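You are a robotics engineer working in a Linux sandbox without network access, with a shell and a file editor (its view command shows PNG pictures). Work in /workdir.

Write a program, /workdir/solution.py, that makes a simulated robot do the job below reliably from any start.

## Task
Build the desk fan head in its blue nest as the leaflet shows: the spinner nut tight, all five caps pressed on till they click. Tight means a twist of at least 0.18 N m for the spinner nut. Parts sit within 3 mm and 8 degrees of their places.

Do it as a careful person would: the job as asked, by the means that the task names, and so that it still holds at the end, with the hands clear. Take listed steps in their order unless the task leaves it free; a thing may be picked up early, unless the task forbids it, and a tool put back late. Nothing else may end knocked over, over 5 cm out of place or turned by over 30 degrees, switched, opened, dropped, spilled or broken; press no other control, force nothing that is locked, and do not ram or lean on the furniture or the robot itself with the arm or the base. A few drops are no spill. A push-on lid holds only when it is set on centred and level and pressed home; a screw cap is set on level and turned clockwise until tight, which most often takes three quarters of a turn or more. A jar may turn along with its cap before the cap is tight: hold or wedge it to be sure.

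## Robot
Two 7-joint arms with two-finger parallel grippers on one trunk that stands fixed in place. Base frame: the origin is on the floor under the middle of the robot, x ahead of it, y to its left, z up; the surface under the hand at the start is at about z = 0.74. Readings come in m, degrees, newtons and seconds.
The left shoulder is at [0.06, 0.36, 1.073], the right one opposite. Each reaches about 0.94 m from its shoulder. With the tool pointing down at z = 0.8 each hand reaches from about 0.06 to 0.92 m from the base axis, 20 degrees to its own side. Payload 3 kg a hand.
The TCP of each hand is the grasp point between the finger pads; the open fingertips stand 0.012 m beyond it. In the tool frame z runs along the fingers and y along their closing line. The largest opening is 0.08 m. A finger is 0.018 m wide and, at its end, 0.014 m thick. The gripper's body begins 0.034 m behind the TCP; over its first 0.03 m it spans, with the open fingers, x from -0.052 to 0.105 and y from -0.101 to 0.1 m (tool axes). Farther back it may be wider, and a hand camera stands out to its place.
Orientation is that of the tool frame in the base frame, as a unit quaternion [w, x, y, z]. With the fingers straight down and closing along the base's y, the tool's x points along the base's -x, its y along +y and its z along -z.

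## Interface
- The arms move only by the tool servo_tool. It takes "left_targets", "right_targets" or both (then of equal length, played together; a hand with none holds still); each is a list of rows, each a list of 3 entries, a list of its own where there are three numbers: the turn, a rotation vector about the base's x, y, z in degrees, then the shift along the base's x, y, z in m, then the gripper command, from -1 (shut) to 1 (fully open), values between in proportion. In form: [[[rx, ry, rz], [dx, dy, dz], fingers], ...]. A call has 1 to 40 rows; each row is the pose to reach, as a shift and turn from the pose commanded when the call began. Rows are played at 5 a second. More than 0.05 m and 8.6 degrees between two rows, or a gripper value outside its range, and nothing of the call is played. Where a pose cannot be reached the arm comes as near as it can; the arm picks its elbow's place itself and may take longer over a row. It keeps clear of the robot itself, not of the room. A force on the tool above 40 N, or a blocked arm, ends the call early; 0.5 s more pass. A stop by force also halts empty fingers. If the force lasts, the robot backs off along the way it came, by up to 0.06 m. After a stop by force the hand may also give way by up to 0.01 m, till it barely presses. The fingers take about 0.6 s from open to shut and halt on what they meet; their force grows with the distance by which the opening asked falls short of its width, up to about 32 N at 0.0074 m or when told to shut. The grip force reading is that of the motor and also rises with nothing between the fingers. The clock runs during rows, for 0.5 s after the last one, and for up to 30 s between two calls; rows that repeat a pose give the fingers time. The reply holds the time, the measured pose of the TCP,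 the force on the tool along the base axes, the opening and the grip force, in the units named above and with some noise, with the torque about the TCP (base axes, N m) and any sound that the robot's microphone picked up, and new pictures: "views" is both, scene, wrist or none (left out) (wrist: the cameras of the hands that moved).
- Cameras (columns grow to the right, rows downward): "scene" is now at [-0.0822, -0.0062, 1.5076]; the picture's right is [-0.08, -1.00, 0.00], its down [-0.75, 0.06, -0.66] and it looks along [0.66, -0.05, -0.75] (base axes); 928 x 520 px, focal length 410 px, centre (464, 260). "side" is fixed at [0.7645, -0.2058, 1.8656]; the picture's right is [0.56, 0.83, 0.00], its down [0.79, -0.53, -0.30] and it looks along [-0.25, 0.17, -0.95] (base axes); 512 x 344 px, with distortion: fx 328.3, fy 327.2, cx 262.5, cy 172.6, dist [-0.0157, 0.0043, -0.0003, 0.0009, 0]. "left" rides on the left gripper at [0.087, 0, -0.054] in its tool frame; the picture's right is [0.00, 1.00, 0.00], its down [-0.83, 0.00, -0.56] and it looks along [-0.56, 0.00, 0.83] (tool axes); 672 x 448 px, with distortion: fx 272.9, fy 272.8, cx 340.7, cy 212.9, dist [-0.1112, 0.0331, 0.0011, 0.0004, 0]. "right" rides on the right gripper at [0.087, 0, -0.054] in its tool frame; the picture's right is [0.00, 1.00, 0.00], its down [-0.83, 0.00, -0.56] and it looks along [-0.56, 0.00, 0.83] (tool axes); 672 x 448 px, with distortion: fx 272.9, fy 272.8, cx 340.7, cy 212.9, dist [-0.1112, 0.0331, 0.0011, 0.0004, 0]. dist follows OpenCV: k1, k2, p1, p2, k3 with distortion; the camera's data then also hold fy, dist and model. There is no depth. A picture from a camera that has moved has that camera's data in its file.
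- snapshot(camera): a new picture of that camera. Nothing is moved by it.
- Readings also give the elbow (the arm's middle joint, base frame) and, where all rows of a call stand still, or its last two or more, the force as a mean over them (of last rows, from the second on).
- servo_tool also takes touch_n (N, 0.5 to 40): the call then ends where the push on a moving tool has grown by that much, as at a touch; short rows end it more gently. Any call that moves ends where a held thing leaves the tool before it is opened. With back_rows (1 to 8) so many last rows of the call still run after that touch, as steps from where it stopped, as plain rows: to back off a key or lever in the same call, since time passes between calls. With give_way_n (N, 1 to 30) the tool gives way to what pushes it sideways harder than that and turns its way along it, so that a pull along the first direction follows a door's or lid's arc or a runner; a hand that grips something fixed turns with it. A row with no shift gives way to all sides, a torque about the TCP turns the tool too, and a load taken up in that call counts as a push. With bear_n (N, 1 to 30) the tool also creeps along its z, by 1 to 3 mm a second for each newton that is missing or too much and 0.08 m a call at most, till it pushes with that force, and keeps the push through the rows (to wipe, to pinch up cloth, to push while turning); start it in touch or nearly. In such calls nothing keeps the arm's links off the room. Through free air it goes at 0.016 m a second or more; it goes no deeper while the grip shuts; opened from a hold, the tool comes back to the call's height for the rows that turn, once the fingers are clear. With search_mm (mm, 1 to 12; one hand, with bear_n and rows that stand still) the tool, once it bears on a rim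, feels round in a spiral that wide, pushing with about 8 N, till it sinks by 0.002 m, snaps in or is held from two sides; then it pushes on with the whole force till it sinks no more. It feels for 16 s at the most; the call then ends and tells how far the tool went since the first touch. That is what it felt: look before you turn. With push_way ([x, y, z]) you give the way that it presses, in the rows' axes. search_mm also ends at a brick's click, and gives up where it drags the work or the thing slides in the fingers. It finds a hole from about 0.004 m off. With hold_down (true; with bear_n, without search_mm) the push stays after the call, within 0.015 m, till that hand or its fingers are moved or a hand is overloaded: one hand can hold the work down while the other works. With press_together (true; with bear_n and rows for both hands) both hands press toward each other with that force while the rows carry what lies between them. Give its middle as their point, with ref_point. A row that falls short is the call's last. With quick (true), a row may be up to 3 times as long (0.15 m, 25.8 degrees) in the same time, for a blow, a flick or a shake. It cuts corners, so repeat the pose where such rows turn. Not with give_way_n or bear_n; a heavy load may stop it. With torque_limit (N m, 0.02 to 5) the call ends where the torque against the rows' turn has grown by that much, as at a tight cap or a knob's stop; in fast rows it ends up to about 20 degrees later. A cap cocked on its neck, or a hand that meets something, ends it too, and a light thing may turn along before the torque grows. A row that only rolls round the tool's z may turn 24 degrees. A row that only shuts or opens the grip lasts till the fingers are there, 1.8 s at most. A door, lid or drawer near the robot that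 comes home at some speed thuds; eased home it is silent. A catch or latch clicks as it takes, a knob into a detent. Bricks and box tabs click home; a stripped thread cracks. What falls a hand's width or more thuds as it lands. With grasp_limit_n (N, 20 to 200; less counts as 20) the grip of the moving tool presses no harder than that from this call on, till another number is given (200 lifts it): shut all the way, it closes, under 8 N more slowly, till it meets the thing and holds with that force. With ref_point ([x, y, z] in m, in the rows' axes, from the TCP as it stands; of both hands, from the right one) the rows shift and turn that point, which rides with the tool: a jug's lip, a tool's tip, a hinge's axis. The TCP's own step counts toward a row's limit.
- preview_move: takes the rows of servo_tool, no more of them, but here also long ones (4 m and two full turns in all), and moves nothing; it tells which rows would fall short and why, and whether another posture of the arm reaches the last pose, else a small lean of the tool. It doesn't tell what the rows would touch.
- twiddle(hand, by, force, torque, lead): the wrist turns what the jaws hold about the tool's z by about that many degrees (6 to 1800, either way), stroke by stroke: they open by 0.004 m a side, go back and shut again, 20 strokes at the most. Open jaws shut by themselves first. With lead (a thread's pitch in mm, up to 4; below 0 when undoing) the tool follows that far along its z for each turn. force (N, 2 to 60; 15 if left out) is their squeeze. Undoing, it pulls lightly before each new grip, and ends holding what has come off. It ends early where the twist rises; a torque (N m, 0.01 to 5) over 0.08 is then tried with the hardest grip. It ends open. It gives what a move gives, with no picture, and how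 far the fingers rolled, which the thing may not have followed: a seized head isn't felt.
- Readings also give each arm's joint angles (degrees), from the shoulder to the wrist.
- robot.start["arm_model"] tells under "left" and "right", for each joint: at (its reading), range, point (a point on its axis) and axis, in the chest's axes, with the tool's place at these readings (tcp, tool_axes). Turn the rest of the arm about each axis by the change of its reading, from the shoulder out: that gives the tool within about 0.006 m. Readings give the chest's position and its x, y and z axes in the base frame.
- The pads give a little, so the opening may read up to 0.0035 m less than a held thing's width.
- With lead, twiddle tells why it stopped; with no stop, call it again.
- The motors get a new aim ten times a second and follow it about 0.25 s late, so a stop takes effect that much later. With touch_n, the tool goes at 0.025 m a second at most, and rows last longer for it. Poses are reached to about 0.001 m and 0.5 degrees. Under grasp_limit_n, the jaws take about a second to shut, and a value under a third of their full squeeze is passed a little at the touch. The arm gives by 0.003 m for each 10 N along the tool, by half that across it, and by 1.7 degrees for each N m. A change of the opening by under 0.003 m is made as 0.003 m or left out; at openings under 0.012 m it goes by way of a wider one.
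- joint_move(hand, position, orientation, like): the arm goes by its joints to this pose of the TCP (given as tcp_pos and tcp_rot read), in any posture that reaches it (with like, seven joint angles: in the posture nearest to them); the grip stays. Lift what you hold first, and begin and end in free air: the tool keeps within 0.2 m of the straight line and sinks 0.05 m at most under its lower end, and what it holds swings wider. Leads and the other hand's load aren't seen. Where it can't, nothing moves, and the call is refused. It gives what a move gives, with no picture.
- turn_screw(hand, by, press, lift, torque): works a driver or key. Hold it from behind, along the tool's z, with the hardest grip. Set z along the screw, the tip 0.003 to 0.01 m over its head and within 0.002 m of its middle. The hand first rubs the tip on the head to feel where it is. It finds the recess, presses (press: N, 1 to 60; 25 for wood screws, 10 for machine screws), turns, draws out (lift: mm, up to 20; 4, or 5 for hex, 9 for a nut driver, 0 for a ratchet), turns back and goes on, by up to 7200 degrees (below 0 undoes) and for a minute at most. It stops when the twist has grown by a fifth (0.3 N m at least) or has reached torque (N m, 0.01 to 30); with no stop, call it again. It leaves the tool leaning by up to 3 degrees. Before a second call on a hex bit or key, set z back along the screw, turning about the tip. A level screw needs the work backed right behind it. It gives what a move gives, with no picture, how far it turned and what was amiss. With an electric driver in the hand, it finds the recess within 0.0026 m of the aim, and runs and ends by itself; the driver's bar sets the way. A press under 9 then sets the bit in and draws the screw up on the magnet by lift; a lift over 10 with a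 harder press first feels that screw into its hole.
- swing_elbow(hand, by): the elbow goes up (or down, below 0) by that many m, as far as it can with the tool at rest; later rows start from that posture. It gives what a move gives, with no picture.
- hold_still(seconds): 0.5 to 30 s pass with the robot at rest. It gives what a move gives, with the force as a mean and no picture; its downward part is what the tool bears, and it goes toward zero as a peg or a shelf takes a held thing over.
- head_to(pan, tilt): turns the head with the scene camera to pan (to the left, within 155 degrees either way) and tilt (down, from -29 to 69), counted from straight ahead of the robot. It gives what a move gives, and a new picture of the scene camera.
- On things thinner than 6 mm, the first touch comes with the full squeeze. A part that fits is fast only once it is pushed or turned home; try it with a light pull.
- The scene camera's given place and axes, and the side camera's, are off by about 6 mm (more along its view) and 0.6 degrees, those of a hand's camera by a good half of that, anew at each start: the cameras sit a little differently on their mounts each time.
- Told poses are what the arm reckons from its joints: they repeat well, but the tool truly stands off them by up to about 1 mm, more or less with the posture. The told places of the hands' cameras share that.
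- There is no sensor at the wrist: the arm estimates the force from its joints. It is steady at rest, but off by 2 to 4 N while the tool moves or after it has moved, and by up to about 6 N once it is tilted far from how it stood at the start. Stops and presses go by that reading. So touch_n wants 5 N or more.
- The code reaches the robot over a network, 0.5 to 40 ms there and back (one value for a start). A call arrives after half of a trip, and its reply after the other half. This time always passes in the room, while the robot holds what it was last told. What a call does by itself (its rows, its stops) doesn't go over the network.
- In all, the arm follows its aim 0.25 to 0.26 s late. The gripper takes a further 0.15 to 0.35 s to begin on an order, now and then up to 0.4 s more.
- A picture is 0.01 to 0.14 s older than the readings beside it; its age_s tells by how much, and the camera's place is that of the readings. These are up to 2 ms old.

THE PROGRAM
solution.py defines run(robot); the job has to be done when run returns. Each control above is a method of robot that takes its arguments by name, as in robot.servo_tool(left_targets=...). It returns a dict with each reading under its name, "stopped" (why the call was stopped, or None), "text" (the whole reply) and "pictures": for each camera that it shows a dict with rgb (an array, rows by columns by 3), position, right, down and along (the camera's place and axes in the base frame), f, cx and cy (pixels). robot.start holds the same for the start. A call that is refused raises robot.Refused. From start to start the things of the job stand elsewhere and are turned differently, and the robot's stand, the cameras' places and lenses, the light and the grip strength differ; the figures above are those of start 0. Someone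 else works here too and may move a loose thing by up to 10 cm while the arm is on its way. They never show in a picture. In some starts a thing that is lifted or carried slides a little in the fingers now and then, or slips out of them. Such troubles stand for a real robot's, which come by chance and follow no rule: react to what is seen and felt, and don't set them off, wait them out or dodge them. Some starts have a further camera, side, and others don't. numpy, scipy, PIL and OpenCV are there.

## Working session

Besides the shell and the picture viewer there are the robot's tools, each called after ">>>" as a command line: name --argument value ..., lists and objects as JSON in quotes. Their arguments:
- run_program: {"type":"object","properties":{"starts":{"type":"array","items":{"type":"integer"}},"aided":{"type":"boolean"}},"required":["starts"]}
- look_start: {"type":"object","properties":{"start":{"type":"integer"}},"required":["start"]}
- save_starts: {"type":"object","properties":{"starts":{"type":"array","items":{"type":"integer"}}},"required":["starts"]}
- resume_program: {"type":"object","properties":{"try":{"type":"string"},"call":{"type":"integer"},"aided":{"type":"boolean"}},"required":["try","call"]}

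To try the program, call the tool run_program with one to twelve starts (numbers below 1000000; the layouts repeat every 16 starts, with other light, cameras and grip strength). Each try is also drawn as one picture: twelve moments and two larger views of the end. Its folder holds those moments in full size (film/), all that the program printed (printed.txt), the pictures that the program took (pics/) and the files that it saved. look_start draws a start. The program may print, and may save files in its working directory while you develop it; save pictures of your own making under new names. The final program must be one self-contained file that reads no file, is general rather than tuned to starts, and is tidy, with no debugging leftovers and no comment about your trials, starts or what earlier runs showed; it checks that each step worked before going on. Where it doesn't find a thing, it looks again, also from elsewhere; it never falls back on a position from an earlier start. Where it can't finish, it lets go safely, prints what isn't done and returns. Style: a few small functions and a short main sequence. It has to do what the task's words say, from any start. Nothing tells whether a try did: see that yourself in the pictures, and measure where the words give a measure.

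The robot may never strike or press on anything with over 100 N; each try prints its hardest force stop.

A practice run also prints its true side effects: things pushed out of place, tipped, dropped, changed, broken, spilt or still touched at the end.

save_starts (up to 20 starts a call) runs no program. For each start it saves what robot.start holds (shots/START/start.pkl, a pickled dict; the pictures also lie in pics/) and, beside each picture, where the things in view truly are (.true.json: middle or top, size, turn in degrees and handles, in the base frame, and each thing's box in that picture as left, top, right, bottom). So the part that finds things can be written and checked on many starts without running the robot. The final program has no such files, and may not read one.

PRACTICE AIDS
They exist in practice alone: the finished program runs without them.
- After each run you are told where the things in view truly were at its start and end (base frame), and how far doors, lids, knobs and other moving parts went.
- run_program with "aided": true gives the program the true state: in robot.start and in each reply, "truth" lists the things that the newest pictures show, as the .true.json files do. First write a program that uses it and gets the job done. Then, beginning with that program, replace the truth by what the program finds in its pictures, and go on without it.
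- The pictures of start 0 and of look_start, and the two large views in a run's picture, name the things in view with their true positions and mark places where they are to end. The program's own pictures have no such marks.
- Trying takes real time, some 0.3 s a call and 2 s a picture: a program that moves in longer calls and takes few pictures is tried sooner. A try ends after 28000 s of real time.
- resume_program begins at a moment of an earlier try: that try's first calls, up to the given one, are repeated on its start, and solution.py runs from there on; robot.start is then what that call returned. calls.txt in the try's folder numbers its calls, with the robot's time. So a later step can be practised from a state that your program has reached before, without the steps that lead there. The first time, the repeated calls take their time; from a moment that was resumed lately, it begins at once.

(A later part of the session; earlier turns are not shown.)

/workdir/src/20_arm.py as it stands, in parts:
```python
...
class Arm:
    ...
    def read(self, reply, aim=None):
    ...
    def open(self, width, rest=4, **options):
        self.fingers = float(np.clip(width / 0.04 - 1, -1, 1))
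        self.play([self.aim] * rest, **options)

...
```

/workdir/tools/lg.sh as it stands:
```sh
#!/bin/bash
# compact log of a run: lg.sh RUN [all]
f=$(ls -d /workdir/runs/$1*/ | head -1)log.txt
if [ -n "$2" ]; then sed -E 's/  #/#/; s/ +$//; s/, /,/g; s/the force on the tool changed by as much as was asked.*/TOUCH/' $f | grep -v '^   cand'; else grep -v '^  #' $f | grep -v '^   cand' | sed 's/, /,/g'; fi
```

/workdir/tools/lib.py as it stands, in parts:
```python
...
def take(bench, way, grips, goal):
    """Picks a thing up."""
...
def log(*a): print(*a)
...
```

>>> run_program --starts '[19,25,26,27,29,30,31,36,37,44]' --aided true

```text
start 19: the program ran to its end; ended at 1639 s after 709 calls; force stops 0; side effects: none; picture: runs/035_start19/film.png
truly, at the start (base frame, m): spacer ring middle [0.444, -0.475, 0.744], turned 142.0 degrees; impeller hub middle [0.469, -0.392, 0.746], turned -30.0 degrees; fan blade middle [0.453, 0.27, 0.75], turned -144.0 degrees; fan blade middle [0.419, -0.062, 0.748], turned 109.0 degrees; fan blade middle [0.471, 0.116, 0.769], turned 0.0 degrees; fan blade middle [0.471, 0.066, 0.769], turned 0.0 degrees; fan blade middle [0.657, 0.252, 0.748], turned 58.0 degrees; fan blade middle [0.468, -0.22, 0.748], turned -95.0 degrees; clamp disc middle [0.512, -0.538, 0.744], turned -172.0 degrees; rim ring middle [0.697, 0.04, 0.755], turned 170.0 degrees; wire front guard middle [0.714, -0.394, 0.759], turned -101.0 degrees; spinner nut middle [0.565, -0.402, 0.748], turned 70.0 degrees; stud cap middle [0.53, 0.088, 0.747], turned -50.0 degrees; stud cap middle [0.586, -0.335, 0.747], turned 172.0 degrees; stud cap middle [0.762, -0.194, 0.747], turned 176.0 degrees; stud cap middle [0.456,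 -0.525, 0.747], turned 94.0 degrees
truly, at the end (base frame, m): spacer ring middle [0.616, -0.184, 0.801], turned 145.0 degrees; impeller hub middle [0.469, -0.392, 0.746], turned -30.0 degrees; fan blade middle [0.453, 0.27, 0.75], turned -144.0 degrees; fan blade middle [0.419, -0.062, 0.748], turned 109.0 degrees; fan blade middle [0.471, 0.116, 0.769], turned 0.0 degrees; fan blade middle [0.471, 0.066, 0.769], turned 0.0 degrees; fan blade middle [0.657, 0.252, 0.748], turned 58.0 degrees; fan blade middle [0.468, -0.22, 0.748], turned -95.0 degrees; clamp disc middle [0.512, -0.538, 0.744], turned -172.0 degrees; rim ring middle [0.697, 0.04, 0.755], turned 170.0 degrees; wire front guard middle [0.714, -0.394, 0.759], turned -101.0 degrees; spinner nut middle [0.565, -0.402, 0.748], turned 70.0 degrees; stud cap middle [0.53, 0.088, 0.747], turned -50.0 degrees; stud cap middle [0.586, -0.335, 0.747], turned 172.0 degrees; stud cap middle [0.762, -0.194, 0.747], turned 176.0 degrees; stud cap middle [0.456, -0.525, 0.747], turned 94.0 degrees
the spacer has slipped out of the fingers; trying again
no spacer can be taken; trying again
no spacer can be taken; trying again
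no spacer can be taken; trying again
no spacer can be taken; trying again
no spacer can be taken; trying again
no spacer can be taken; trying again
no spacer can be taken; trying again
no spacer can be taken; trying again
no spacer can be taken; trying again
no spacer can be taken; trying again
no spacer can be taken; trying again
no spacer can be taken; trying again
no spacer can be taken; trying again
no spacer can be taken; trying again
no spacer can be taken; trying again
no spacer can be taken; trying again
no spacer can be taken; trying again
no spacer can be taken; trying again
no spacer can be taken; trying again
no spacer can be taken; trying again
no spacer can be taken; trying again
no spacer can be taken; trying again
no spacer can be taken; trying again
no spacer can be taken; trying again
no spacer can be taken; trying again
no spacer can be taken; trying again
no spacer can be taken; trying again
no spacer can be taken; trying again
no spacer can be taken; trying again
not done: spacer, hub, blade, blade, blade, blade, blade, blade, disc, nut, ring, guard, stud cap, stud cap, stud cap, stud cap, centre cap

start 25: the program ran to its end; ended at 1940 s after 1088 calls; force stops 0; side effects: none; picture: runs/035_start25/film.png
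truly, at the start (base frame, m): spacer ring middle [0.583, -0.256, 0.744], turned 87.0 degrees; impeller hub middle [0.548, -0.319, 0.746], turned -20.0 degrees; fan blade middle [0.537, 0.507, 0.748], turned -112.0 degrees; fan blade middle [0.521, 0.315, 0.769], turned 0.0 degrees; fan blade middle [0.462, 0.223, 0.749], turned -94.0 degrees; fan blade middle [0.799, 0.092, 0.748], turned -128.0 degrees; fan blade middle [0.573, 0.161, 0.751], turned -133.0 degrees; fan blade middle [0.497, -0.026, 0.748], turned -3.0 degrees; clamp disc middle [0.735, -0.487, 0.744], turned 7.0 degrees; rim ring middle [0.729, 0.32, 0.755], turned -111.0 degrees; wire front guard middle [0.716, -0.296, 0.759], turned -78.0 degrees; spinner nut middle [0.679, 0.126, 0.748], turned -130.0 degrees; stud cap middle [0.515, -0.088, 0.747], turned 74.0 degrees; stud cap middle [0.568, -0.188, 0.747], turned -15.0 degrees; stud cap middle [0.58, -0.141, 0.747], turned 73.0 degrees; stud cap middle [0.474, -0.415, 0.747], turned -73.0 degrees
truly, at the end (base frame, m): impeller hub middle [0.655, -0.02, 0.813], turned -92.0 degrees; fan blade middle [0.618, 0.003, 0.826], turned 148.0 degrees; fan blade middle [0.692, -0.044, 0.826], turned -33.0 degrees; fan blade middle [0.693, 0.0, 0.826], turned 27.0 degrees; fan blade middle [0.654, -0.064, 0.826], turned -92.0 degrees; fan blade middle [0.617, -0.04, 0.826], turned -152.0 degrees; fan blade middle [0.657, 0.023, 0.826], turned 88.0 degrees; clamp disc middle [0.655, -0.02, 0.837], turned -15.0 degrees; rim ring middle [0.656, -0.02, 0.829], turned -90.0 degrees; wire front guard middle [0.656, -0.02, 0.863], turned 0.0 degrees; spinner nut middle [0.655, -0.02, 0.85], turned -10.0 degrees; stud cap middle [0.719, 0.044, 0.855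], turned 119.0 degrees; stud cap middle [0.719, -0.084, 0.855], turned 91.0 degrees; stud cap middle [0.591, 0.044, 0.855], turned -19.0 degrees; stud cap middle [0.591, -0.084, 0.855], turned 167.0 degrees; centre cap middle [0.656, -0.02, 0.882], turned 101.0 degrees
the blade cannot be set in as it is held; trying again
the fan head is built

start 26: the program ran to its end; ended at 2646 s after 1442 calls; force stops 1, the hardest at 60 N; side effects: none; picture: runs/035_start26/film.png
truly, at the start (base frame, m): spacer ring middle [0.793, -0.048, 0.744], turned -33.0 degrees; impeller hub middle [0.738, -0.511, 0.746], turned -85.0 degrees; fan blade middle [0.522, 0.315, 0.769], turned 0.0 degrees; fan blade middle [0.644, 0.063, 0.748], turned -17.0 degrees; fan blade middle [0.521, 0.215, 0.769], turned 0.0 degrees; fan blade middle [0.613, 0.356, 0.748], turned -62.0 degrees; fan blade middle [0.504, 0.385, 0.748], turned -3.0 degrees; fan blade middle [0.522, 0.065, 0.769], turned 0.0 degrees; clamp disc middle [0.553, -0.406, 0.744], turned -170.0 degrees; rim ring middle [0.728, 0.207, 0.755], turned -87.0 degrees; wire front guard middle [0.724, -0.345, 0.759], turned -83.0 degrees; spinner nut middle [0.478, -0.515, 0.748], turned 171.0 degrees; stud cap middle [0.598, 0.214, 0.747], turned 106.0 degrees; stud cap middle [0.506, -0.337, 0.747], turned 94.0 degrees; stud cap middle [0.758, 0.044, 0.747], turned -140.0 degrees; stud cap middle [0.568, -0.491, 0.747], turned -168.0 degrees
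truly, at the end (base frame, m): spacer ring middle [0.655, -0.07, 0.802], turned 0.0 degrees; impeller hub middle [0.655, -0.07, 0.813], turned -150.0 degrees; fan blade middle [0.617, -0.091, 0.826], turned -150.0 degrees; fan blade middle [0.655, -0.113, 0.826], turned -90.0 degrees; fan blade middle [0.601, -0.051, 0.812], turned 134.0 degrees; fan blade middle [0.656, -0.026, 0.826], turned 90.0 degrees; fan blade middle [0.693, -0.048, 0.826], turned 30.0 degrees; fan blade middle [0.693, -0.092, 0.826], turned -30.0 degrees; clamp disc middle [0.553, -0.406, 0.744], turned -170.0 degrees; rim ring middle [0.728, 0.207, 0.755], turned -87.0 degrees; wire front guard middle [0.724, -0.345, 0.759], turned -83.0 degrees; spinner nut middle [0.478, -0.515, 0.748], turned 171.0 degrees; stud cap middle [0.598, 0.214, 0.747], turned 106.0 degrees; stud cap middle [0.506, -0.337, 0.747], turned 94.0 degrees; stud cap middle [0.758, 0.044, 0.747], turned -140.0 degrees; stud cap middle [0.568, -0.491, 0.747], turned -168.0 degrees
the spacer cannot be taken as it lies; trying again
the spacer cannot be taken as it lies; trying again
the spacer cannot be taken as it lies; trying again
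the blade is not on its seat; trying again
the blade cannot be set in as it is held; trying again
the blade has slipped out of the fingers; trying again
the blade has slipped out of the fingers; trying again
the blade has slipped out of the fingers; trying again
no blade can be taken; trying again
no blade can be taken; trying again
no blade can be taken; trying again
no blade can be taken; trying again
no blade can be taken; trying again
no blade can be taken; trying again
no blade can be taken; trying again
no blade can be taken; trying again
no blade can be taken; trying again
no blade can be taken; trying again
no blade can be taken; trying again
no blade can be taken; trying again
no blade can be taken; trying again
no blade can be taken; trying again
no blade can be taken; trying again
no blade can be taken; trying again
no blade can be taken; trying again
no blade can be taken; trying again
no blade can be taken; trying again
no blade can be taken; trying again
no blade can be taken; trying again
no blade can be taken; trying again
not done: blade, disc, nut, ring, guard, stud cap, stud cap, stud cap, stud cap, centre cap

start 27: the program ran to its end; ended at 2836 s after 1591 calls; force stops 0; side effects: none; picture: runs/035_start27/film.png
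truly, at the start (base frame, m): spacer ring middle [0.447, -0.516, 0.744], turned -80.0 degrees; impeller hub middle [0.439, -0.321, 0.746], turned 50.0 degrees; fan blade middle [0.421, 0.265, 0.769], turned 0.0 degrees; fan blade middle [0.421, 0.215, 0.769], turned 0.0 degrees; fan blade middle [0.497, 0.239, 0.748], turned -96.0 degrees; fan blade middle [0.399, 0.4, 0.748], turned 76.0 degrees; fan blade middle [0.446, 0.085, 0.756], turned 154.0 degrees; fan blade middle [0.61, 0.316, 0.748], turned 136.0 degrees; clamp disc middle [0.422, -0.591, 0.744], turned -110.0 degrees; rim ring middle [0.639, 0.138, 0.755], turned -85.0 degrees; wire front guard middle [0.652, -0.419, 0.759], turned 114.0 degrees; spinner nut middle [0.444, -0.429, 0.748], turned 123.0 degrees; stud cap middle [0.708, -0.19, 0.747], turned -176.0 degrees; stud cap middle [0.383, -0.077, 0.747], turned -70.0 degrees; stud cap middle [0.495, -0.422, 0.747], turned -38.0 degrees; stud cap middle [0.445, -0.122, 0.747], turned 141.0 degrees
truly, at the end (base frame, m): spacer ring middle [0.555, -0.121, 0.802], turned -66.0 degrees; impeller hub middle [0.555, -0.12, 0.813], turned -155.0 degrees; fan blade middle [0.59, -0.145, 0.826], turned -35.0 degrees; fan blade middle [0.519, -0.095, 0.826], turned 145.0 degrees; fan blade middle [0.558, -0.077, 0.826], turned 85.0 degrees; fan blade middle [0.594, -0.102, 0.826], turned 24.0 degrees; fan blade middle [0.516, -0.139, 0.826], turned -155.0 degrees; fan blade middle [0.552, -0.164, 0.826], turned -94.0 degrees; clamp disc middle [0.555, -0.121, 0.837], turned 151.0 degrees; rim ring middle [0.554, -0.12, 0.829], turned -89.0 degrees; wire front guard middle [0.555, -0.12, 0.863], turned -89.0 degrees; spinner nut middle [0.555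, -0.12, 0.85], turned 29.0 degrees; stud cap middle [0.62, -0.183, 0.855], turned -175.0 degrees; stud cap middle [0.49, -0.057, 0.855], turned -145.0 degrees; stud cap middle [0.618, -0.055, 0.855], turned -64.0 degrees; stud cap middle [0.48, -0.119, 0.747], turned 79.0 degrees
the blade cannot be set in as it is held; trying again
the stud cap has slipped out of the fingers; trying again
no stud cap can be taken; trying again
no stud cap can be taken; trying again
no stud cap can be taken; trying again
no stud cap can be taken; trying again
no stud cap can be taken; trying again
no stud cap can be taken; trying again
no stud cap can be taken; trying again
no stud cap can be taken; trying again
no stud cap can be taken; trying again
no stud cap can be taken; trying again
no stud cap can be taken; trying again
no stud cap can be taken; trying again
no stud cap can be taken; trying again
no stud cap can be taken; trying again
no stud cap can be taken; trying again
no stud cap can be taken; trying again
no stud cap can be taken; trying again
no stud cap can be taken; trying again
no stud cap can be taken; trying again
no stud cap can be taken; trying again
no stud cap can be taken; trying again
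no stud cap can be taken; trying again
no stud cap can be taken; trying again
no stud cap can be taken; trying again
no stud cap can be taken; trying again
no stud cap can be taken; trying again
no stud cap can be taken; trying again
no stud cap can be taken; trying again
not done: stud cap, centre cap

start 29: the program ran to its end; ended at 1583 s after 891 calls; force stops 0; side effects: none; picture: runs/035_start29/film.png
truly, at the start (base frame, m): spacer ring middle [0.587, -0.021, 0.744], turned 34.0 degrees; impeller hub middle [0.5, -0.322, 0.746], turned 65.0 degrees; fan blade middle [0.584, 0.05, 0.748], turned 84.0 degrees; fan blade middle [0.679, 0.225, 0.748], turned 56.0 degrees; fan blade middle [0.521, 0.065, 0.769], turned 0.0 degrees; fan blade middle [0.521, 0.015, 0.769], turned 0.0 degrees; fan blade middle [0.521, -0.035, 0.769], turned 0.0 degrees; fan blade middle [0.501, -0.221, 0.748], turned -150.0 degrees; clamp disc middle [0.583, -0.545, 0.744], turned 79.0 degrees; rim ring middle [0.753, 0.012, 0.755], turned 127.0 degrees; wire front guard middle [0.757, -0.486, 0.759], turned 124.0 degrees; spinner nut middle [0.456, -0.094, 0.748], turned -68.0 degrees; stud cap middle [0.451, 0.053, 0.747], turned -33.0 degrees; stud cap middle [0.712, -0.337, 0.747], turned -116.0 degrees; stud cap middle [0.444, -0.014, 0.747], turned 60.0 degrees; stud cap middle [0.525, -0.154, 0.747], turned -64.0 degrees
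truly, at the end (base frame, m): spacer ring middle [0.656, -0.22, 0.802], turned 49.0 degrees; impeller hub middle [0.655, -0.22, 0.813], turned 32.0 degrees; fan blade middle [0.617, -0.2, 0.826], turned 152.0 degrees; fan blade middle [0.692, -0.197, 0.826], turned 32.0 degrees; fan blade middle [0.619, -0.243, 0.826], turned -148.0 degrees; fan blade middle [0.694, -0.241, 0.826], turned -28.0 degrees; fan blade middle [0.654, -0.177, 0.826], turned 92.0 degrees; fan blade middle [0.657, -0.263, 0.826], turned -88.0 degrees; clamp disc middle [0.656, -0.22, 0.837], turned -45.0 degrees; rim ring middle [0.655, -0.22, 0.829], turned -180.0 degrees; wire front guard middle [0.656, -0.22, 0.863], turned 0.0 degrees; spinner nut middle [0.655, -0.22, 0.85], turned -179.0 degrees; stud cap middle [0.719, -0.155, 0.855], turned 39.0 degrees; stud cap middle [0.592, -0.285, 0.855], turned -176.0 degrees; stud cap middle [0.72, -0.283, 0.855], turned -135.0 degrees; stud cap middle [0.591, -0.157, 0.855], turned -79.0 degrees
the fan head is built

start 30: the program ran to its end; ended at 2951 s after 1683 calls; force stops 0; side effects: none; picture: runs/035_start30/film.png
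truly, at the start (base frame, m): spacer ring middle [0.672, -0.229, 0.744], turned 151.0 degrees; impeller hub middle [0.686, -0.385, 0.746], turned -167.0 degrees; fan blade middle [0.728, 0.358, 0.748], turned -141.0 degrees; fan blade middle [0.67, 0.267, 0.752], turned -143.0 degrees; fan blade middle [0.564, 0.304, 0.755], turned -63.0 degrees; fan blade middle [0.621, 0.165, 0.769], turned 0.0 degrees; fan blade middle [0.608, -0.12, 0.748], turned 134.0 degrees; fan blade middle [0.61, 0.048, 0.76], turned 86.0 degrees; clamp disc middle [0.714, -0.515, 0.744], turned -49.0 degrees; rim ring middle [0.865, 0.164, 0.755], turned -127.0 degrees; wire front guard middle [0.854, -0.336, 0.759], turned -1.0 degrees; spinner nut middle [0.598, -0.327, 0.748], turned 118.0 degrees; stud cap middle [0.685, 0.13, 0.747], turned 127.0 degrees; stud cap middle [0.73, -0.196, 0.747], turned -46.0 degrees; stud cap middle [0.638, -0.177, 0.747], turned 138.0 degrees; stud cap middle [0.712, 0.096, 0.747], turned -178.0 degrees
truly, at the end (base frame, m): spacer ring middle [0.754, -0.07, 0.802], turned -29.0 degrees; impeller hub middle [0.755, -0.07, 0.813], turned 29.0 degrees; fan blade middle [0.755, -0.027, 0.826], turned 89.0 degrees; fan blade middle [0.717, -0.091, 0.826], turned -151.0 degrees; fan blade middle [0.792, -0.048, 0.826], turned 29.0 degrees; fan blade middle [0.718, -0.048, 0.826], turned 150.0 degrees; fan blade middle [0.755, -0.113, 0.826], turned -91.0 degrees; fan blade middle [0.792, -0.092, 0.826], turned -31.0 degrees; clamp disc middle [0.755, -0.07, 0.837], turned 128.0 degrees; rim ring middle [0.755, -0.07, 0.829], turned -90.0 degrees; wire front guard middle [0.754, -0.069, 0.863], turned 0.0 degrees; spinner nut middle [0.755, -0.07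, 0.85], turned -134.0 degrees; stud cap middle [0.819, -0.134, 0.855], turned -67.0 degrees; stud cap middle [0.813, -0.119, 0.86], turned -155.0 degrees; stud cap middle [0.691, -0.006, 0.855], turned 20.0 degrees; stud cap middle [0.691, -0.134, 0.855], turned -42.0 degrees
the fingers did not get hold of the blade; trying again
the blade cannot be set in as it is held; trying again
the right hand did not get where it was to go; trying again
no stud cap can be taken; trying again
no stud cap can be taken; trying again
no stud cap can be taken; trying again
no stud cap can be taken; trying again
no stud cap can be taken; trying again
no stud cap can be taken; trying again
no stud cap can be taken; trying again
no stud cap can be taken; trying again
no stud cap can be taken; trying again
no stud cap can be taken; trying again
no stud cap can be taken; trying again
no stud cap can be taken; trying again
no stud cap can be taken; trying again
no stud cap can be taken; trying again
no stud cap can be taken; trying again
no stud cap can be taken; trying again
no stud cap can be taken; trying again
no stud cap can be taken; trying again
no stud cap can be taken; trying again
no stud cap can be taken; trying again
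no stud cap can be taken; trying again
no stud cap can be taken; trying again
no stud cap can be taken; trying again
no stud cap can be taken; trying again
no stud cap can be taken; trying again
no stud cap can be taken; trying again
no stud cap can be taken; trying again
not done: stud cap, centre cap

start 31: the program ran to its end; ended at 3202 s after 1789 calls; force stops 0; side effects: none; picture: runs/035_start31/film.png
truly, at the start (base frame, m): spacer ring middle [0.566, -0.015, 0.744], turned -170.0 degrees; impeller hub middle [0.767, -0.184, 0.746], turned -137.0 degrees; fan blade middle [0.397, 0.125, 0.747], turned 107.0 degrees; fan blade middle [0.57, 0.1, 0.748], turned 65.0 degrees; fan blade middle [0.564, 0.31, 0.748], turned 30.0 degrees; fan blade middle [0.46, 0.318, 0.748], turned -109.0 degrees; fan blade middle [0.424, -0.064, 0.748], turned -88.0 degrees; fan blade middle [0.696, -0.007, 0.748], turned -28.0 degrees; clamp disc middle [0.454, -0.432, 0.744], turned 9.0 degrees; rim ring middle [0.724, 0.119, 0.755], turned 89.0 degrees; wire front guard middle [0.697, -0.516, 0.759], turned 64.0 degrees; spinner nut middle [0.456, -0.151, 0.748], turned -146.0 degrees; stud cap middle [0.742, -0.328, 0.747], turned 39.0 degrees; stud cap middle [0.77, -0.286, 0.747], turned 17.0 degrees; stud cap middle [0.692, -0.35, 0.747], turned -7.0 degrees; stud cap middle [0.409, -0.345, 0.747], turned 24.0 degrees
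truly, at the end (base frame, m): impeller hub middle [0.604, -0.17, 0.813], turned 27.0 degrees; fan blade middle [0.606, -0.127, 0.826], turned 87.0 degrees; fan blade middle [0.568, -0.147, 0.826], turned 147.0 degrees; fan blade middle [0.641, -0.193, 0.826], turned -33.0 degrees; fan blade middle [0.602, -0.213, 0.826], turned -93.0 degrees; fan blade middle [0.566, -0.19, 0.826], turned -153.0 degrees; fan blade middle [0.643, -0.15, 0.826], turned 27.0 degrees; clamp disc middle [0.604, -0.17, 0.837], turned -124.0 degrees; rim ring middle [0.605, -0.17, 0.829], turned 90.0 degrees; wire front guard middle [0.604, -0.17, 0.863], turned -90.0 degrees; spinner nut middle [0.605, -0.17, 0.85], turned 24.0 degrees; stud cap middle [0.508, -0.092, 0.747], turned -25.0 degrees; stud cap middle [0.669, -0.234, 0.855], turned -46.0 degrees; stud cap middle [0.615, -0.102, 0.747], turned -113.0 degrees; stud cap middle [0.669, -0.106, 0.855], turned 26.0 degrees; centre cap middle [0.436, -0.502, 0.745], turned -164.0 degrees
the stud cap has slipped out of the fingers; trying again
the stud cap has slipped out of the fingers; trying again
the stud cap is not where it was; trying again
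the stud cap has slipped out of the fingers; trying again
the stud cap is not on its seat; trying again
the right hand did not get where it was to go; trying again
the stud cap is not where it was; trying again
the stud cap is not where it was; trying again
the stud cap is not where it was; trying again
the stud cap is not where it was; trying again
the stud cap is not where it was; trying again
the stud cap is not where it was; trying again
the stud cap is not where it was; trying again
the stud cap is not where it was; trying again
the stud cap is not where it was; trying again
the stud cap is not where it was; trying again
the stud cap is not where it was; trying again
the stud cap is not where it was; trying again
the stud cap is not where it was; trying again
the stud cap is not where it was; trying again
                       ~~~~^^^^^^^^^^^^
  File "solution.py", line 1366, in scan
    views.append(arm.look())
                 ~~~~~~~~^^
  File "solution.py", line 1751, in _look2
    v = _look(self); v.call, v.side, v.arm = _REC[0].n, self.side, self; return v
  File "solution.py", line 216, in look
    picture = self.robot.snapshot(camera=self.side)["pictures"][self.side]
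              ~~~~~~~~~~~~~~~~~~~^^^^^^^^^^^^^^^^^^
  File "solution.py", line 1759, in call
    if self.t > 3200: raise RuntimeError('too long')
                      ^^^^^^^^^^^^^^^^^^^^^^^^^^^^^^
RuntimeError: too long

start 36: the program ran to its end; ended at 2346 s after 1345 calls; force stops 1, the hardest at 40 N; side effects: none; picture: runs/035_start36/film.png
truly, at the start (base frame, m): spacer ring middle [0.597, 0.057, 0.744], turned -155.0 degrees; impeller hub middle [0.592, -0.527, 0.746], turned -142.0 degrees; fan blade middle [0.515, 0.304, 0.751], turned -117.0 degrees; fan blade middle [0.655, 0.359, 0.748], turned -118.0 degrees; fan blade middle [0.466, -0.092, 0.748], turned -95.0 degrees; fan blade middle [0.483, 0.455, 0.748], turned -44.0 degrees; fan blade middle [0.463, 0.129, 0.76], turned 95.0 degrees; fan blade middle [0.608, 0.066, 0.751], turned -37.0 degrees; clamp disc middle [0.418, -0.197, 0.744], turned 66.0 degrees; rim ring middle [0.674, 0.193, 0.755], turned -88.0 degrees; wire front guard middle [0.812, -0.36, 0.759], turned 94.0 degrees; spinner nut middle [0.451, -0.335, 0.748], turned 70.0 degrees; stud cap middle [0.67, -0.193, 0.747], turned -121.0 degrees; stud cap middle [0.49, -0.154, 0.747], turned 18.0 degrees; stud cap middle [0.527, -0.246, 0.747], turned 165.0 degrees; stud cap middle [0.521, -0.206, 0.747], turned -14.0 degrees
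truly, at the end (base frame, m): spacer ring middle [0.606, -0.07, 0.802], turned 100.0 degrees; impeller hub middle [0.605, -0.07, 0.813], turned -92.0 degrees; fan blade middle [0.568, -0.047, 0.826], turned 148.0 degrees; fan blade middle [0.641, -0.093, 0.826], turned -32.0 degrees; fan blade middle [0.643, -0.05, 0.826], turned 28.0 degrees; fan blade middle [0.567, -0.09, 0.826], turned -152.0 degrees; fan blade middle [0.604, -0.113, 0.826], turned -92.0 degrees; fan blade middle [0.607, -0.027, 0.826], turned 87.0 degrees; clamp disc middle [0.605, -0.07, 0.837], turned 62.0 degrees; rim ring middle [0.605, -0.07, 0.829], turned -180.0 degrees; wire front guard middle [0.606, -0.07, 0.863], turned 90.0 degrees; spinner nut middle [0.605, -0.07, 0.85], turned -8.0 degrees; stud cap middle [0.669, -0.134, 0.855], turned -89.0 degrees; stud cap middle [0.669, -0.006, 0.855], turned 5.0 degrees; stud cap middle [0.541, -0.134, 0.855], turned 91.0 degrees; stud cap middle [0.541, -0.006, 0.855], turned -144.0 degrees
the blade cannot be set in as it is held; trying again
the blade cannot be set in as it is held; trying again
the blade cannot be taken as it lies; trying again
the guard is not where it was; trying again
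the fan head is built

start 37: the program ran to its end; ended at 2270 s after 1285 calls; force stops 0; side effects: none; picture: runs/035_start37/film.png
truly, at the start (base frame, m): spacer ring middle [0.831, -0.278, 0.744], turned -15.0 degrees; impeller hub middle [0.615, -0.323, 0.746], turned -101.0 degrees; fan blade middle [0.713, 0.325, 0.748], turned -96.0 degrees; fan blade middle [0.726, 0.031, 0.748], turned -56.0 degrees; fan blade middle [0.833, 0.021, 0.748], turned 12.0 degrees; fan blade middle [0.553, 0.017, 0.748], turned -83.0 degrees; fan blade middle [0.621, 0.065, 0.769], turned 0.0 degrees; fan blade middle [0.697, -0.299, 0.748], turned 99.0 degrees; clamp disc middle [0.621, -0.608, 0.744], turned 169.0 degrees; rim ring middle [0.789, 0.183, 0.755], turned -178.0 degrees; wire front guard middle [0.837, -0.492, 0.759], turned 42.0 degrees; spinner nut middle [0.879, -0.104, 0.748], turned -83.0 degrees; stud cap middle [0.605, -0.165, 0.747], turned 158.0 degrees; stud cap middle [0.596, -0.253, 0.747], turned -45.0 degrees; stud cap middle [0.561, -0.165, 0.747], turned 2.0 degrees; stud cap middle [0.714, -0.245, 0.747], turned 114.0 degrees
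truly, at the end (base frame, m): spacer ring middle [0.755, -0.12, 0.802], turned -30.0 degrees; impeller hub middle [0.755, -0.12, 0.813], turned 89.0 degrees; fan blade middle [0.718, -0.098, 0.827], turned 149.0 degrees; fan blade middle [0.755, -0.077, 0.826], turned 89.0 degrees; fan blade middle [0.793, -0.099, 0.826], turned 29.0 degrees; fan blade middle [0.754, -0.163, 0.826], turned -91.0 degrees; fan blade middle [0.792, -0.142, 0.826], turned -31.0 degrees; fan blade middle [0.717, -0.142, 0.826], turned -151.0 degrees; clamp disc middle [0.755, -0.12, 0.837], turned -17.0 degrees; rim ring middle [0.755, -0.12, 0.829], turned -179.0 degrees; wire front guard middle [0.755, -0.12, 0.863], turned 91.0 degrees; spinner nut middle [0.755, -0.12, 0.85], turned 58.0 degrees; stud cap middle [0.692, -0.185, 0.855], turned 179.0 degrees; stud cap middle [0.69, -0.057, 0.855], turned -60.0 degrees; stud cap middle [0.82, -0.184, 0.855], turned -178.0 degrees; stud cap middle [0.818, -0.056, 0.855], turned 69.0 degrees
the hub is not where it was; trying again
the fingers did not get hold of the blade; trying again
the fan head is built

start 44: the program ran to its end; ended at 2217 s after 1254 calls; force stops 0; side effects: none; picture: runs/035_start44/film.png
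truly, at the start (base frame, m): spacer ring middle [0.846, -0.241, 0.744], turned 132.0 degrees; impeller hub middle [0.903, -0.139, 0.746], turned -74.0 degrees; fan blade middle [0.646, 0.444, 0.748], turned -5.0 degrees; fan blade middle [0.743, 0.378, 0.748], turned -95.0 degrees; fan blade middle [0.621, 0.215, 0.769], turned 0.0 degrees; fan blade middle [0.715, 0.246, 0.748], turned 70.0 degrees; fan blade middle [0.721, 0.077, 0.748], turned 64.0 degrees; fan blade middle [0.654, 0.077, 0.756], turned 107.0 degrees; clamp disc middle [0.749, -0.558, 0.744], turned 20.0 degrees; rim ring middle [0.868, 0.19, 0.755], turned -174.0 degrees; wire front guard middle [0.843, -0.381, 0.759], turned 6.0 degrees; spinner nut middle [0.627, -0.523, 0.748], turned -71.0 degrees; stud cap middle [0.61, -0.162, 0.747], turned -94.0 degrees; stud cap middle [0.747, 0.149, 0.747], turned 64.0 degrees; stud cap middle [0.697, -0.341, 0.747], turned -70.0 degrees; stud cap middle [0.638, -0.004, 0.747], turned 134.0 degrees
truly, at the end (base frame, m): spacer ring middle [0.755, -0.071, 0.802], turned -93.0 degrees; impeller hub middle [0.755, -0.07, 0.813], turned -87.0 degrees; fan blade middle [0.753, -0.027, 0.826], turned 92.0 degrees; fan blade middle [0.793, -0.09, 0.826], turned -27.0 degrees; fan blade middle [0.716, -0.05, 0.826], turned 153.0 degrees; fan blade middle [0.791, -0.047, 0.826], turned 33.0 degrees; fan blade middle [0.718, -0.094, 0.826], turned -147.0 degrees; fan blade middle [0.757, -0.114, 0.826], turned -87.0 degrees; clamp disc middle [0.755, -0.07, 0.837], turned 47.0 degrees; rim ring middle [0.755, -0.07, 0.829], turned -180.0 degrees; wire front guard middle [0.755, -0.07, 0.863], turned -90.0 degrees; spinner nut middle [0.755, -0.07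, 0.85], turned -113.0 degrees; stud cap middle [0.691, -0.135, 0.855], turned -50.0 degrees; stud cap middle [0.69, -0.007, 0.855], turned 145.0 degrees; stud cap middle [0.819, -0.134, 0.855], turned 130.0 degrees; centre cap middle [0.755, -0.07, 0.882], turned 52.0 degrees
the fingers did not get hold of the blade; trying again
the fingers did not get hold of the blade; trying again
the disc is not where it was; trying again
the fan head is built
```

```bash
cd /workdir; for s in 19 26 27 31; do echo "== $s"; tools/lg.sh 035_start$s all | grep -v 'survey\|near' | awk '/^TAKE/{buf=""} {buf=buf"\n"$0} /slipped/{print buf}' | grep -v '^$' | awk '/^TAKE/{print; p=0} /shut/{p=1} p' | sed -E 's/ F\[[^]]*\]//; s/; the commanded.*//; s/\{.*\}//; s/tcp (\[[^]]*\]).*/tcp \1/' | cut -c1-135; done
```

```text
== 19
TAKE spacer right 0.9 setting_grips back [444.3,-473.2,753.3] [165.0,-8.0,180.0]
  shut 22.6 [21.5,26.0]
#56 ser r t106 p[444.8,-474.8,769.0] w22.6
#57 ser r t109 p[444.6,-475.3,990.2] w22.6
  load spacer [0.5,-0.1,-0.6] [-0.0,-1.2,0.0] 0.77 w 22.6 tcp [-0.2,0.1,15.7]
      true [-1.8,-0.1,2.3] tilt 0 1
#59 joi r t111 p[605.6,-169.4,989.7] w22.6
#60 ser r t113 p[605.4,-169.4,930.0] w22.6
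#61 ser r t116 p[605.3,-169.0,884.0] w22.6 
#62 ser r t118 p[653.4,-222.7,893.9] w22.6
#64 ser r t119 p[604.9,-169.2,884.0] w9.6  stopped in row 5 (right hand): the held thing left the tool
#65 ser r t120 p[673.0,-145.5,893.9] w0.0
#67 ser r t122 p[605.3,-168.5,883.8] w0.0
FAILED the spacer has slipped out of the fingers
== 26
TAKE blade left 4.1 any_grips None [637.6,73.7,755.2] [118.0,12.0,180.0]
  shut 55.5 [23.4,66.7]
#756 ser l t1338 p[640.2,69.2,764.2] w36.3  stopped in row 2 (left hand): the force on the tool passed its limit at 60 N (the readings 
#757 ser l t1340 p[639.9,69.1,986.4] w0.0
FAILED the blade has slipped out of the fingers
TAKE blade left 5.4 any_grips None [648.4,66.9,756.1] [96.4,12.0,180.0]
  shut 49.2 [22.7,66.0]
#797 ser l t1417 p[647.8,65.7,771.0] w18.6  stopped in row 2 (left hand): the held thing left the tool
#798 ser l t1418 p[649.8,66.0,778.0] w0.0  stopped in row 1 (left hand): TOUCH
#799 ser l t1420 p[649.4,66.0,989.8] w0.0
FAILED the blade has slipped out of the fingers
TAKE blade left 5.1 any_grips None [665.5,70.6,755.2] [113.1,12.0,180.0]
  shut 55.5 [23.4,66.7]
#839 ser l t1497 p[667.6,64.7,770.4] w54.9
#840 ser l t1499 p[667.0,64.6,882.5] w8.4  stopped in row 5 (left hand): the held thing left the tool
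FAILED the blade has slipped out of the fingers
== 27
TAKE stud cap left 5.2 any_grips None [445.4,-122.6,759.9] [-180.0,30.0,-180.0]
  shut 13.3 [11.5,16.0]
#970 ser l t1739 p[440.6,-121.9,775.1] w13.3
#971 ser l t1740 p[440.5,-122.1,774.6] w13.3 
#972 ser l t1741 p[439.3,-122.3,865.0] w0.0  stopped in row 4 (left hand): the held thing left the tool
FAILED the stud cap has slipped out of the fingers
== 31
TAKE stud cap right 0.2 setting_grips guard [689.7,-349.6,756.8] [150.0,0.0,180.0]
  shut 12.8 [11.5,16.0]
#892 ser r t1659 p[692.3,-350.1,771.4] w12.8
#893 ser r t1661 p[691.9,-350.3,980.4] w0.0  heard: thud | stopped in row 8 (right hand): the held thing left the tool
FAILED the stud cap has slipped out of the fingers
TAKE stud cap right 0.2 setting_grips guard [739.5,-328.2,756.5] [-75.0,0.0,180.0]
  shut 12.8 [11.5,16.0]
#933 ser r t1739 p[740.6,-327.5,771.3] w12.8
#934 ser r t1741 p[740.7,-327.5,989.5] w12.8
  load stud cap [0.5,-0.0,-0.1] [-0.0,-0.7,-0.0] 0.75 w 12.8 tcp [-0.5,0.0,17.2]
      true [-0.9,-0.5,0.6] tilt 0 1
#936 joi r t1742 p[734.2,-313.4,991.1] w0.0  heard: thud | stopped (right hand): the held thing left the tool
FAILED the stud cap has slipped out of the fingers
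TAKE stud cap right 0.3 setting_grips guard [713.8,-429.9,757.4] [-105.0,-0.0,180.0]
  shut 12.5 [11.5,16.0]
#1011 ser r t1888 p[715.2,-429.4,772.1] w12.5
#1012 ser r t1891 p[714.9,-429.3,990.6] w0.0  heard: thud | stopped in row 8 (right hand): the held thing left the tool
FAILED the stud cap has slipped out of the fingers
```

```bash
cd /workdir; cat > tools/s3.py <<'E'
import re,glob,numpy as np,sys
for f in sorted(glob.glob(f'runs/{sys.argv[1]}_*/log.txt')):
    L=open(f).read().split('\n'); call=0; out=[]; n=0; take=''
    for i,l in enumerate(L):
        m=re.match(r'  #(\d+)',l)
        if m: call=m[1]
        if l.startswith('TAKE'): n+=1; take=l
        if 'slipped' in l: out.append(f'{n}:{call} SLIP {take[5:13]}')
        m=re.match(r'  load ([a-z ]+) (\[.*?\]) (\[.*?\]) ([\d.]+) w ([\d.]+) tcp (.*)',l)
        if m and not L[i-1].startswith('  shut'):
            d=np.array(eval(m[2])); a=np.array(eval(m[3])); tr=np.array(eval(re.search(r'\[.*\]',L[i+1])[0])) if 'true' in L[i+1] else np.zeros(3)
            if abs(d[2])>1.5 or np.linalg.norm(d)>3 or np.abs(a).max()>5: out.append(f"{n}:{call} {m[1]}{'*' if 'lambda' in take else ''} {m[2]}{m[3]} {m[4]} t{tr}".replace(', ',','))
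    print(f.split('/')[1],n,'\n   '.join(['']+out))
E
python3 tools/s3.py 035
```

```text
035_start19 1 
   1:67 SLIP spacer r
035_start25 25 
035_start26 23 
   10:387 blade [-3.7,-0.1,-4.2][0.2,11.0,-0.1] 0.39 t[ 0.5  0.  -5.8]
   10:397 blade [-5.5,0.2,1.1][0.3,11.3,0.1] 0.43 t[ 6.  -0.6 -1.2]
   18:757 SLIP blade le
   19:799 SLIP blade le
   20:840 SLIP blade le
   22:923 blade* [-3.1,-0.5,-7.9][-0.5,13.7,-0.5] 0.45 t[-0.1  0.   2.3]
   22:933 blade* [0.0,0.3,3.7][0.4,4.3,-0.2] 0.66 t[-0.8  0.5  1.1]
035_start27 23 
   22:933 stud cap [0.5,-0.1,-3.1][0.0,-0.3,-0.1] 0.92 t[-0.1  0.9  0.9]
   23:972 SLIP stud cap
035_start29 21 
035_start30 25 
   25:1085 stud cap [5.6,-0.1,-0.9][-0.0,-1.5,-0.1] 0.62 t[-4.6  0.3  2.9]
035_start31 44 
   16:670 blade* [-3.5,0.2,0.5][0.2,4.6,0.0] 0.54 t[ 2.4 -0.1 -0.5]
   22:893 SLIP stud cap
   23:936 SLIP stud cap
   25:1012 SLIP stud cap
   28:1152 stud cap [-0.0,0.1,-6.0][-0.0,0.1,0.1] 0.29 t[-10.9  -0.5   5.6]
   28:1162 stud cap [4.8,0.3,-5.7][0.0,-0.7,0.3] 0.38 t[-13.9   0.1  11.8]
   29:1218 stud cap [3.6,-0.2,-2.8][-0.0,0.2,-0.1] 0.62 t[-2.9  0.8  2.7]
035_start36 31 
035_start37 31 
   20:790 blade* [0.7,-0.1,-2.3][0.3,2.4,-0.1] 0.48 t[-1.3 -0.   1.4]
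   27:1064 stud cap [2.0,-0.0,-0.3][-0.0,-9.2,-0.0] 0.71 t[-1.   0.1  1.4]
035_start44 30 
   9:378 blade* [-5.0,0.3,2.0][0.6,0.1,-0.5] 0.52 t[ 3.2 -0.3 -1.5]
```

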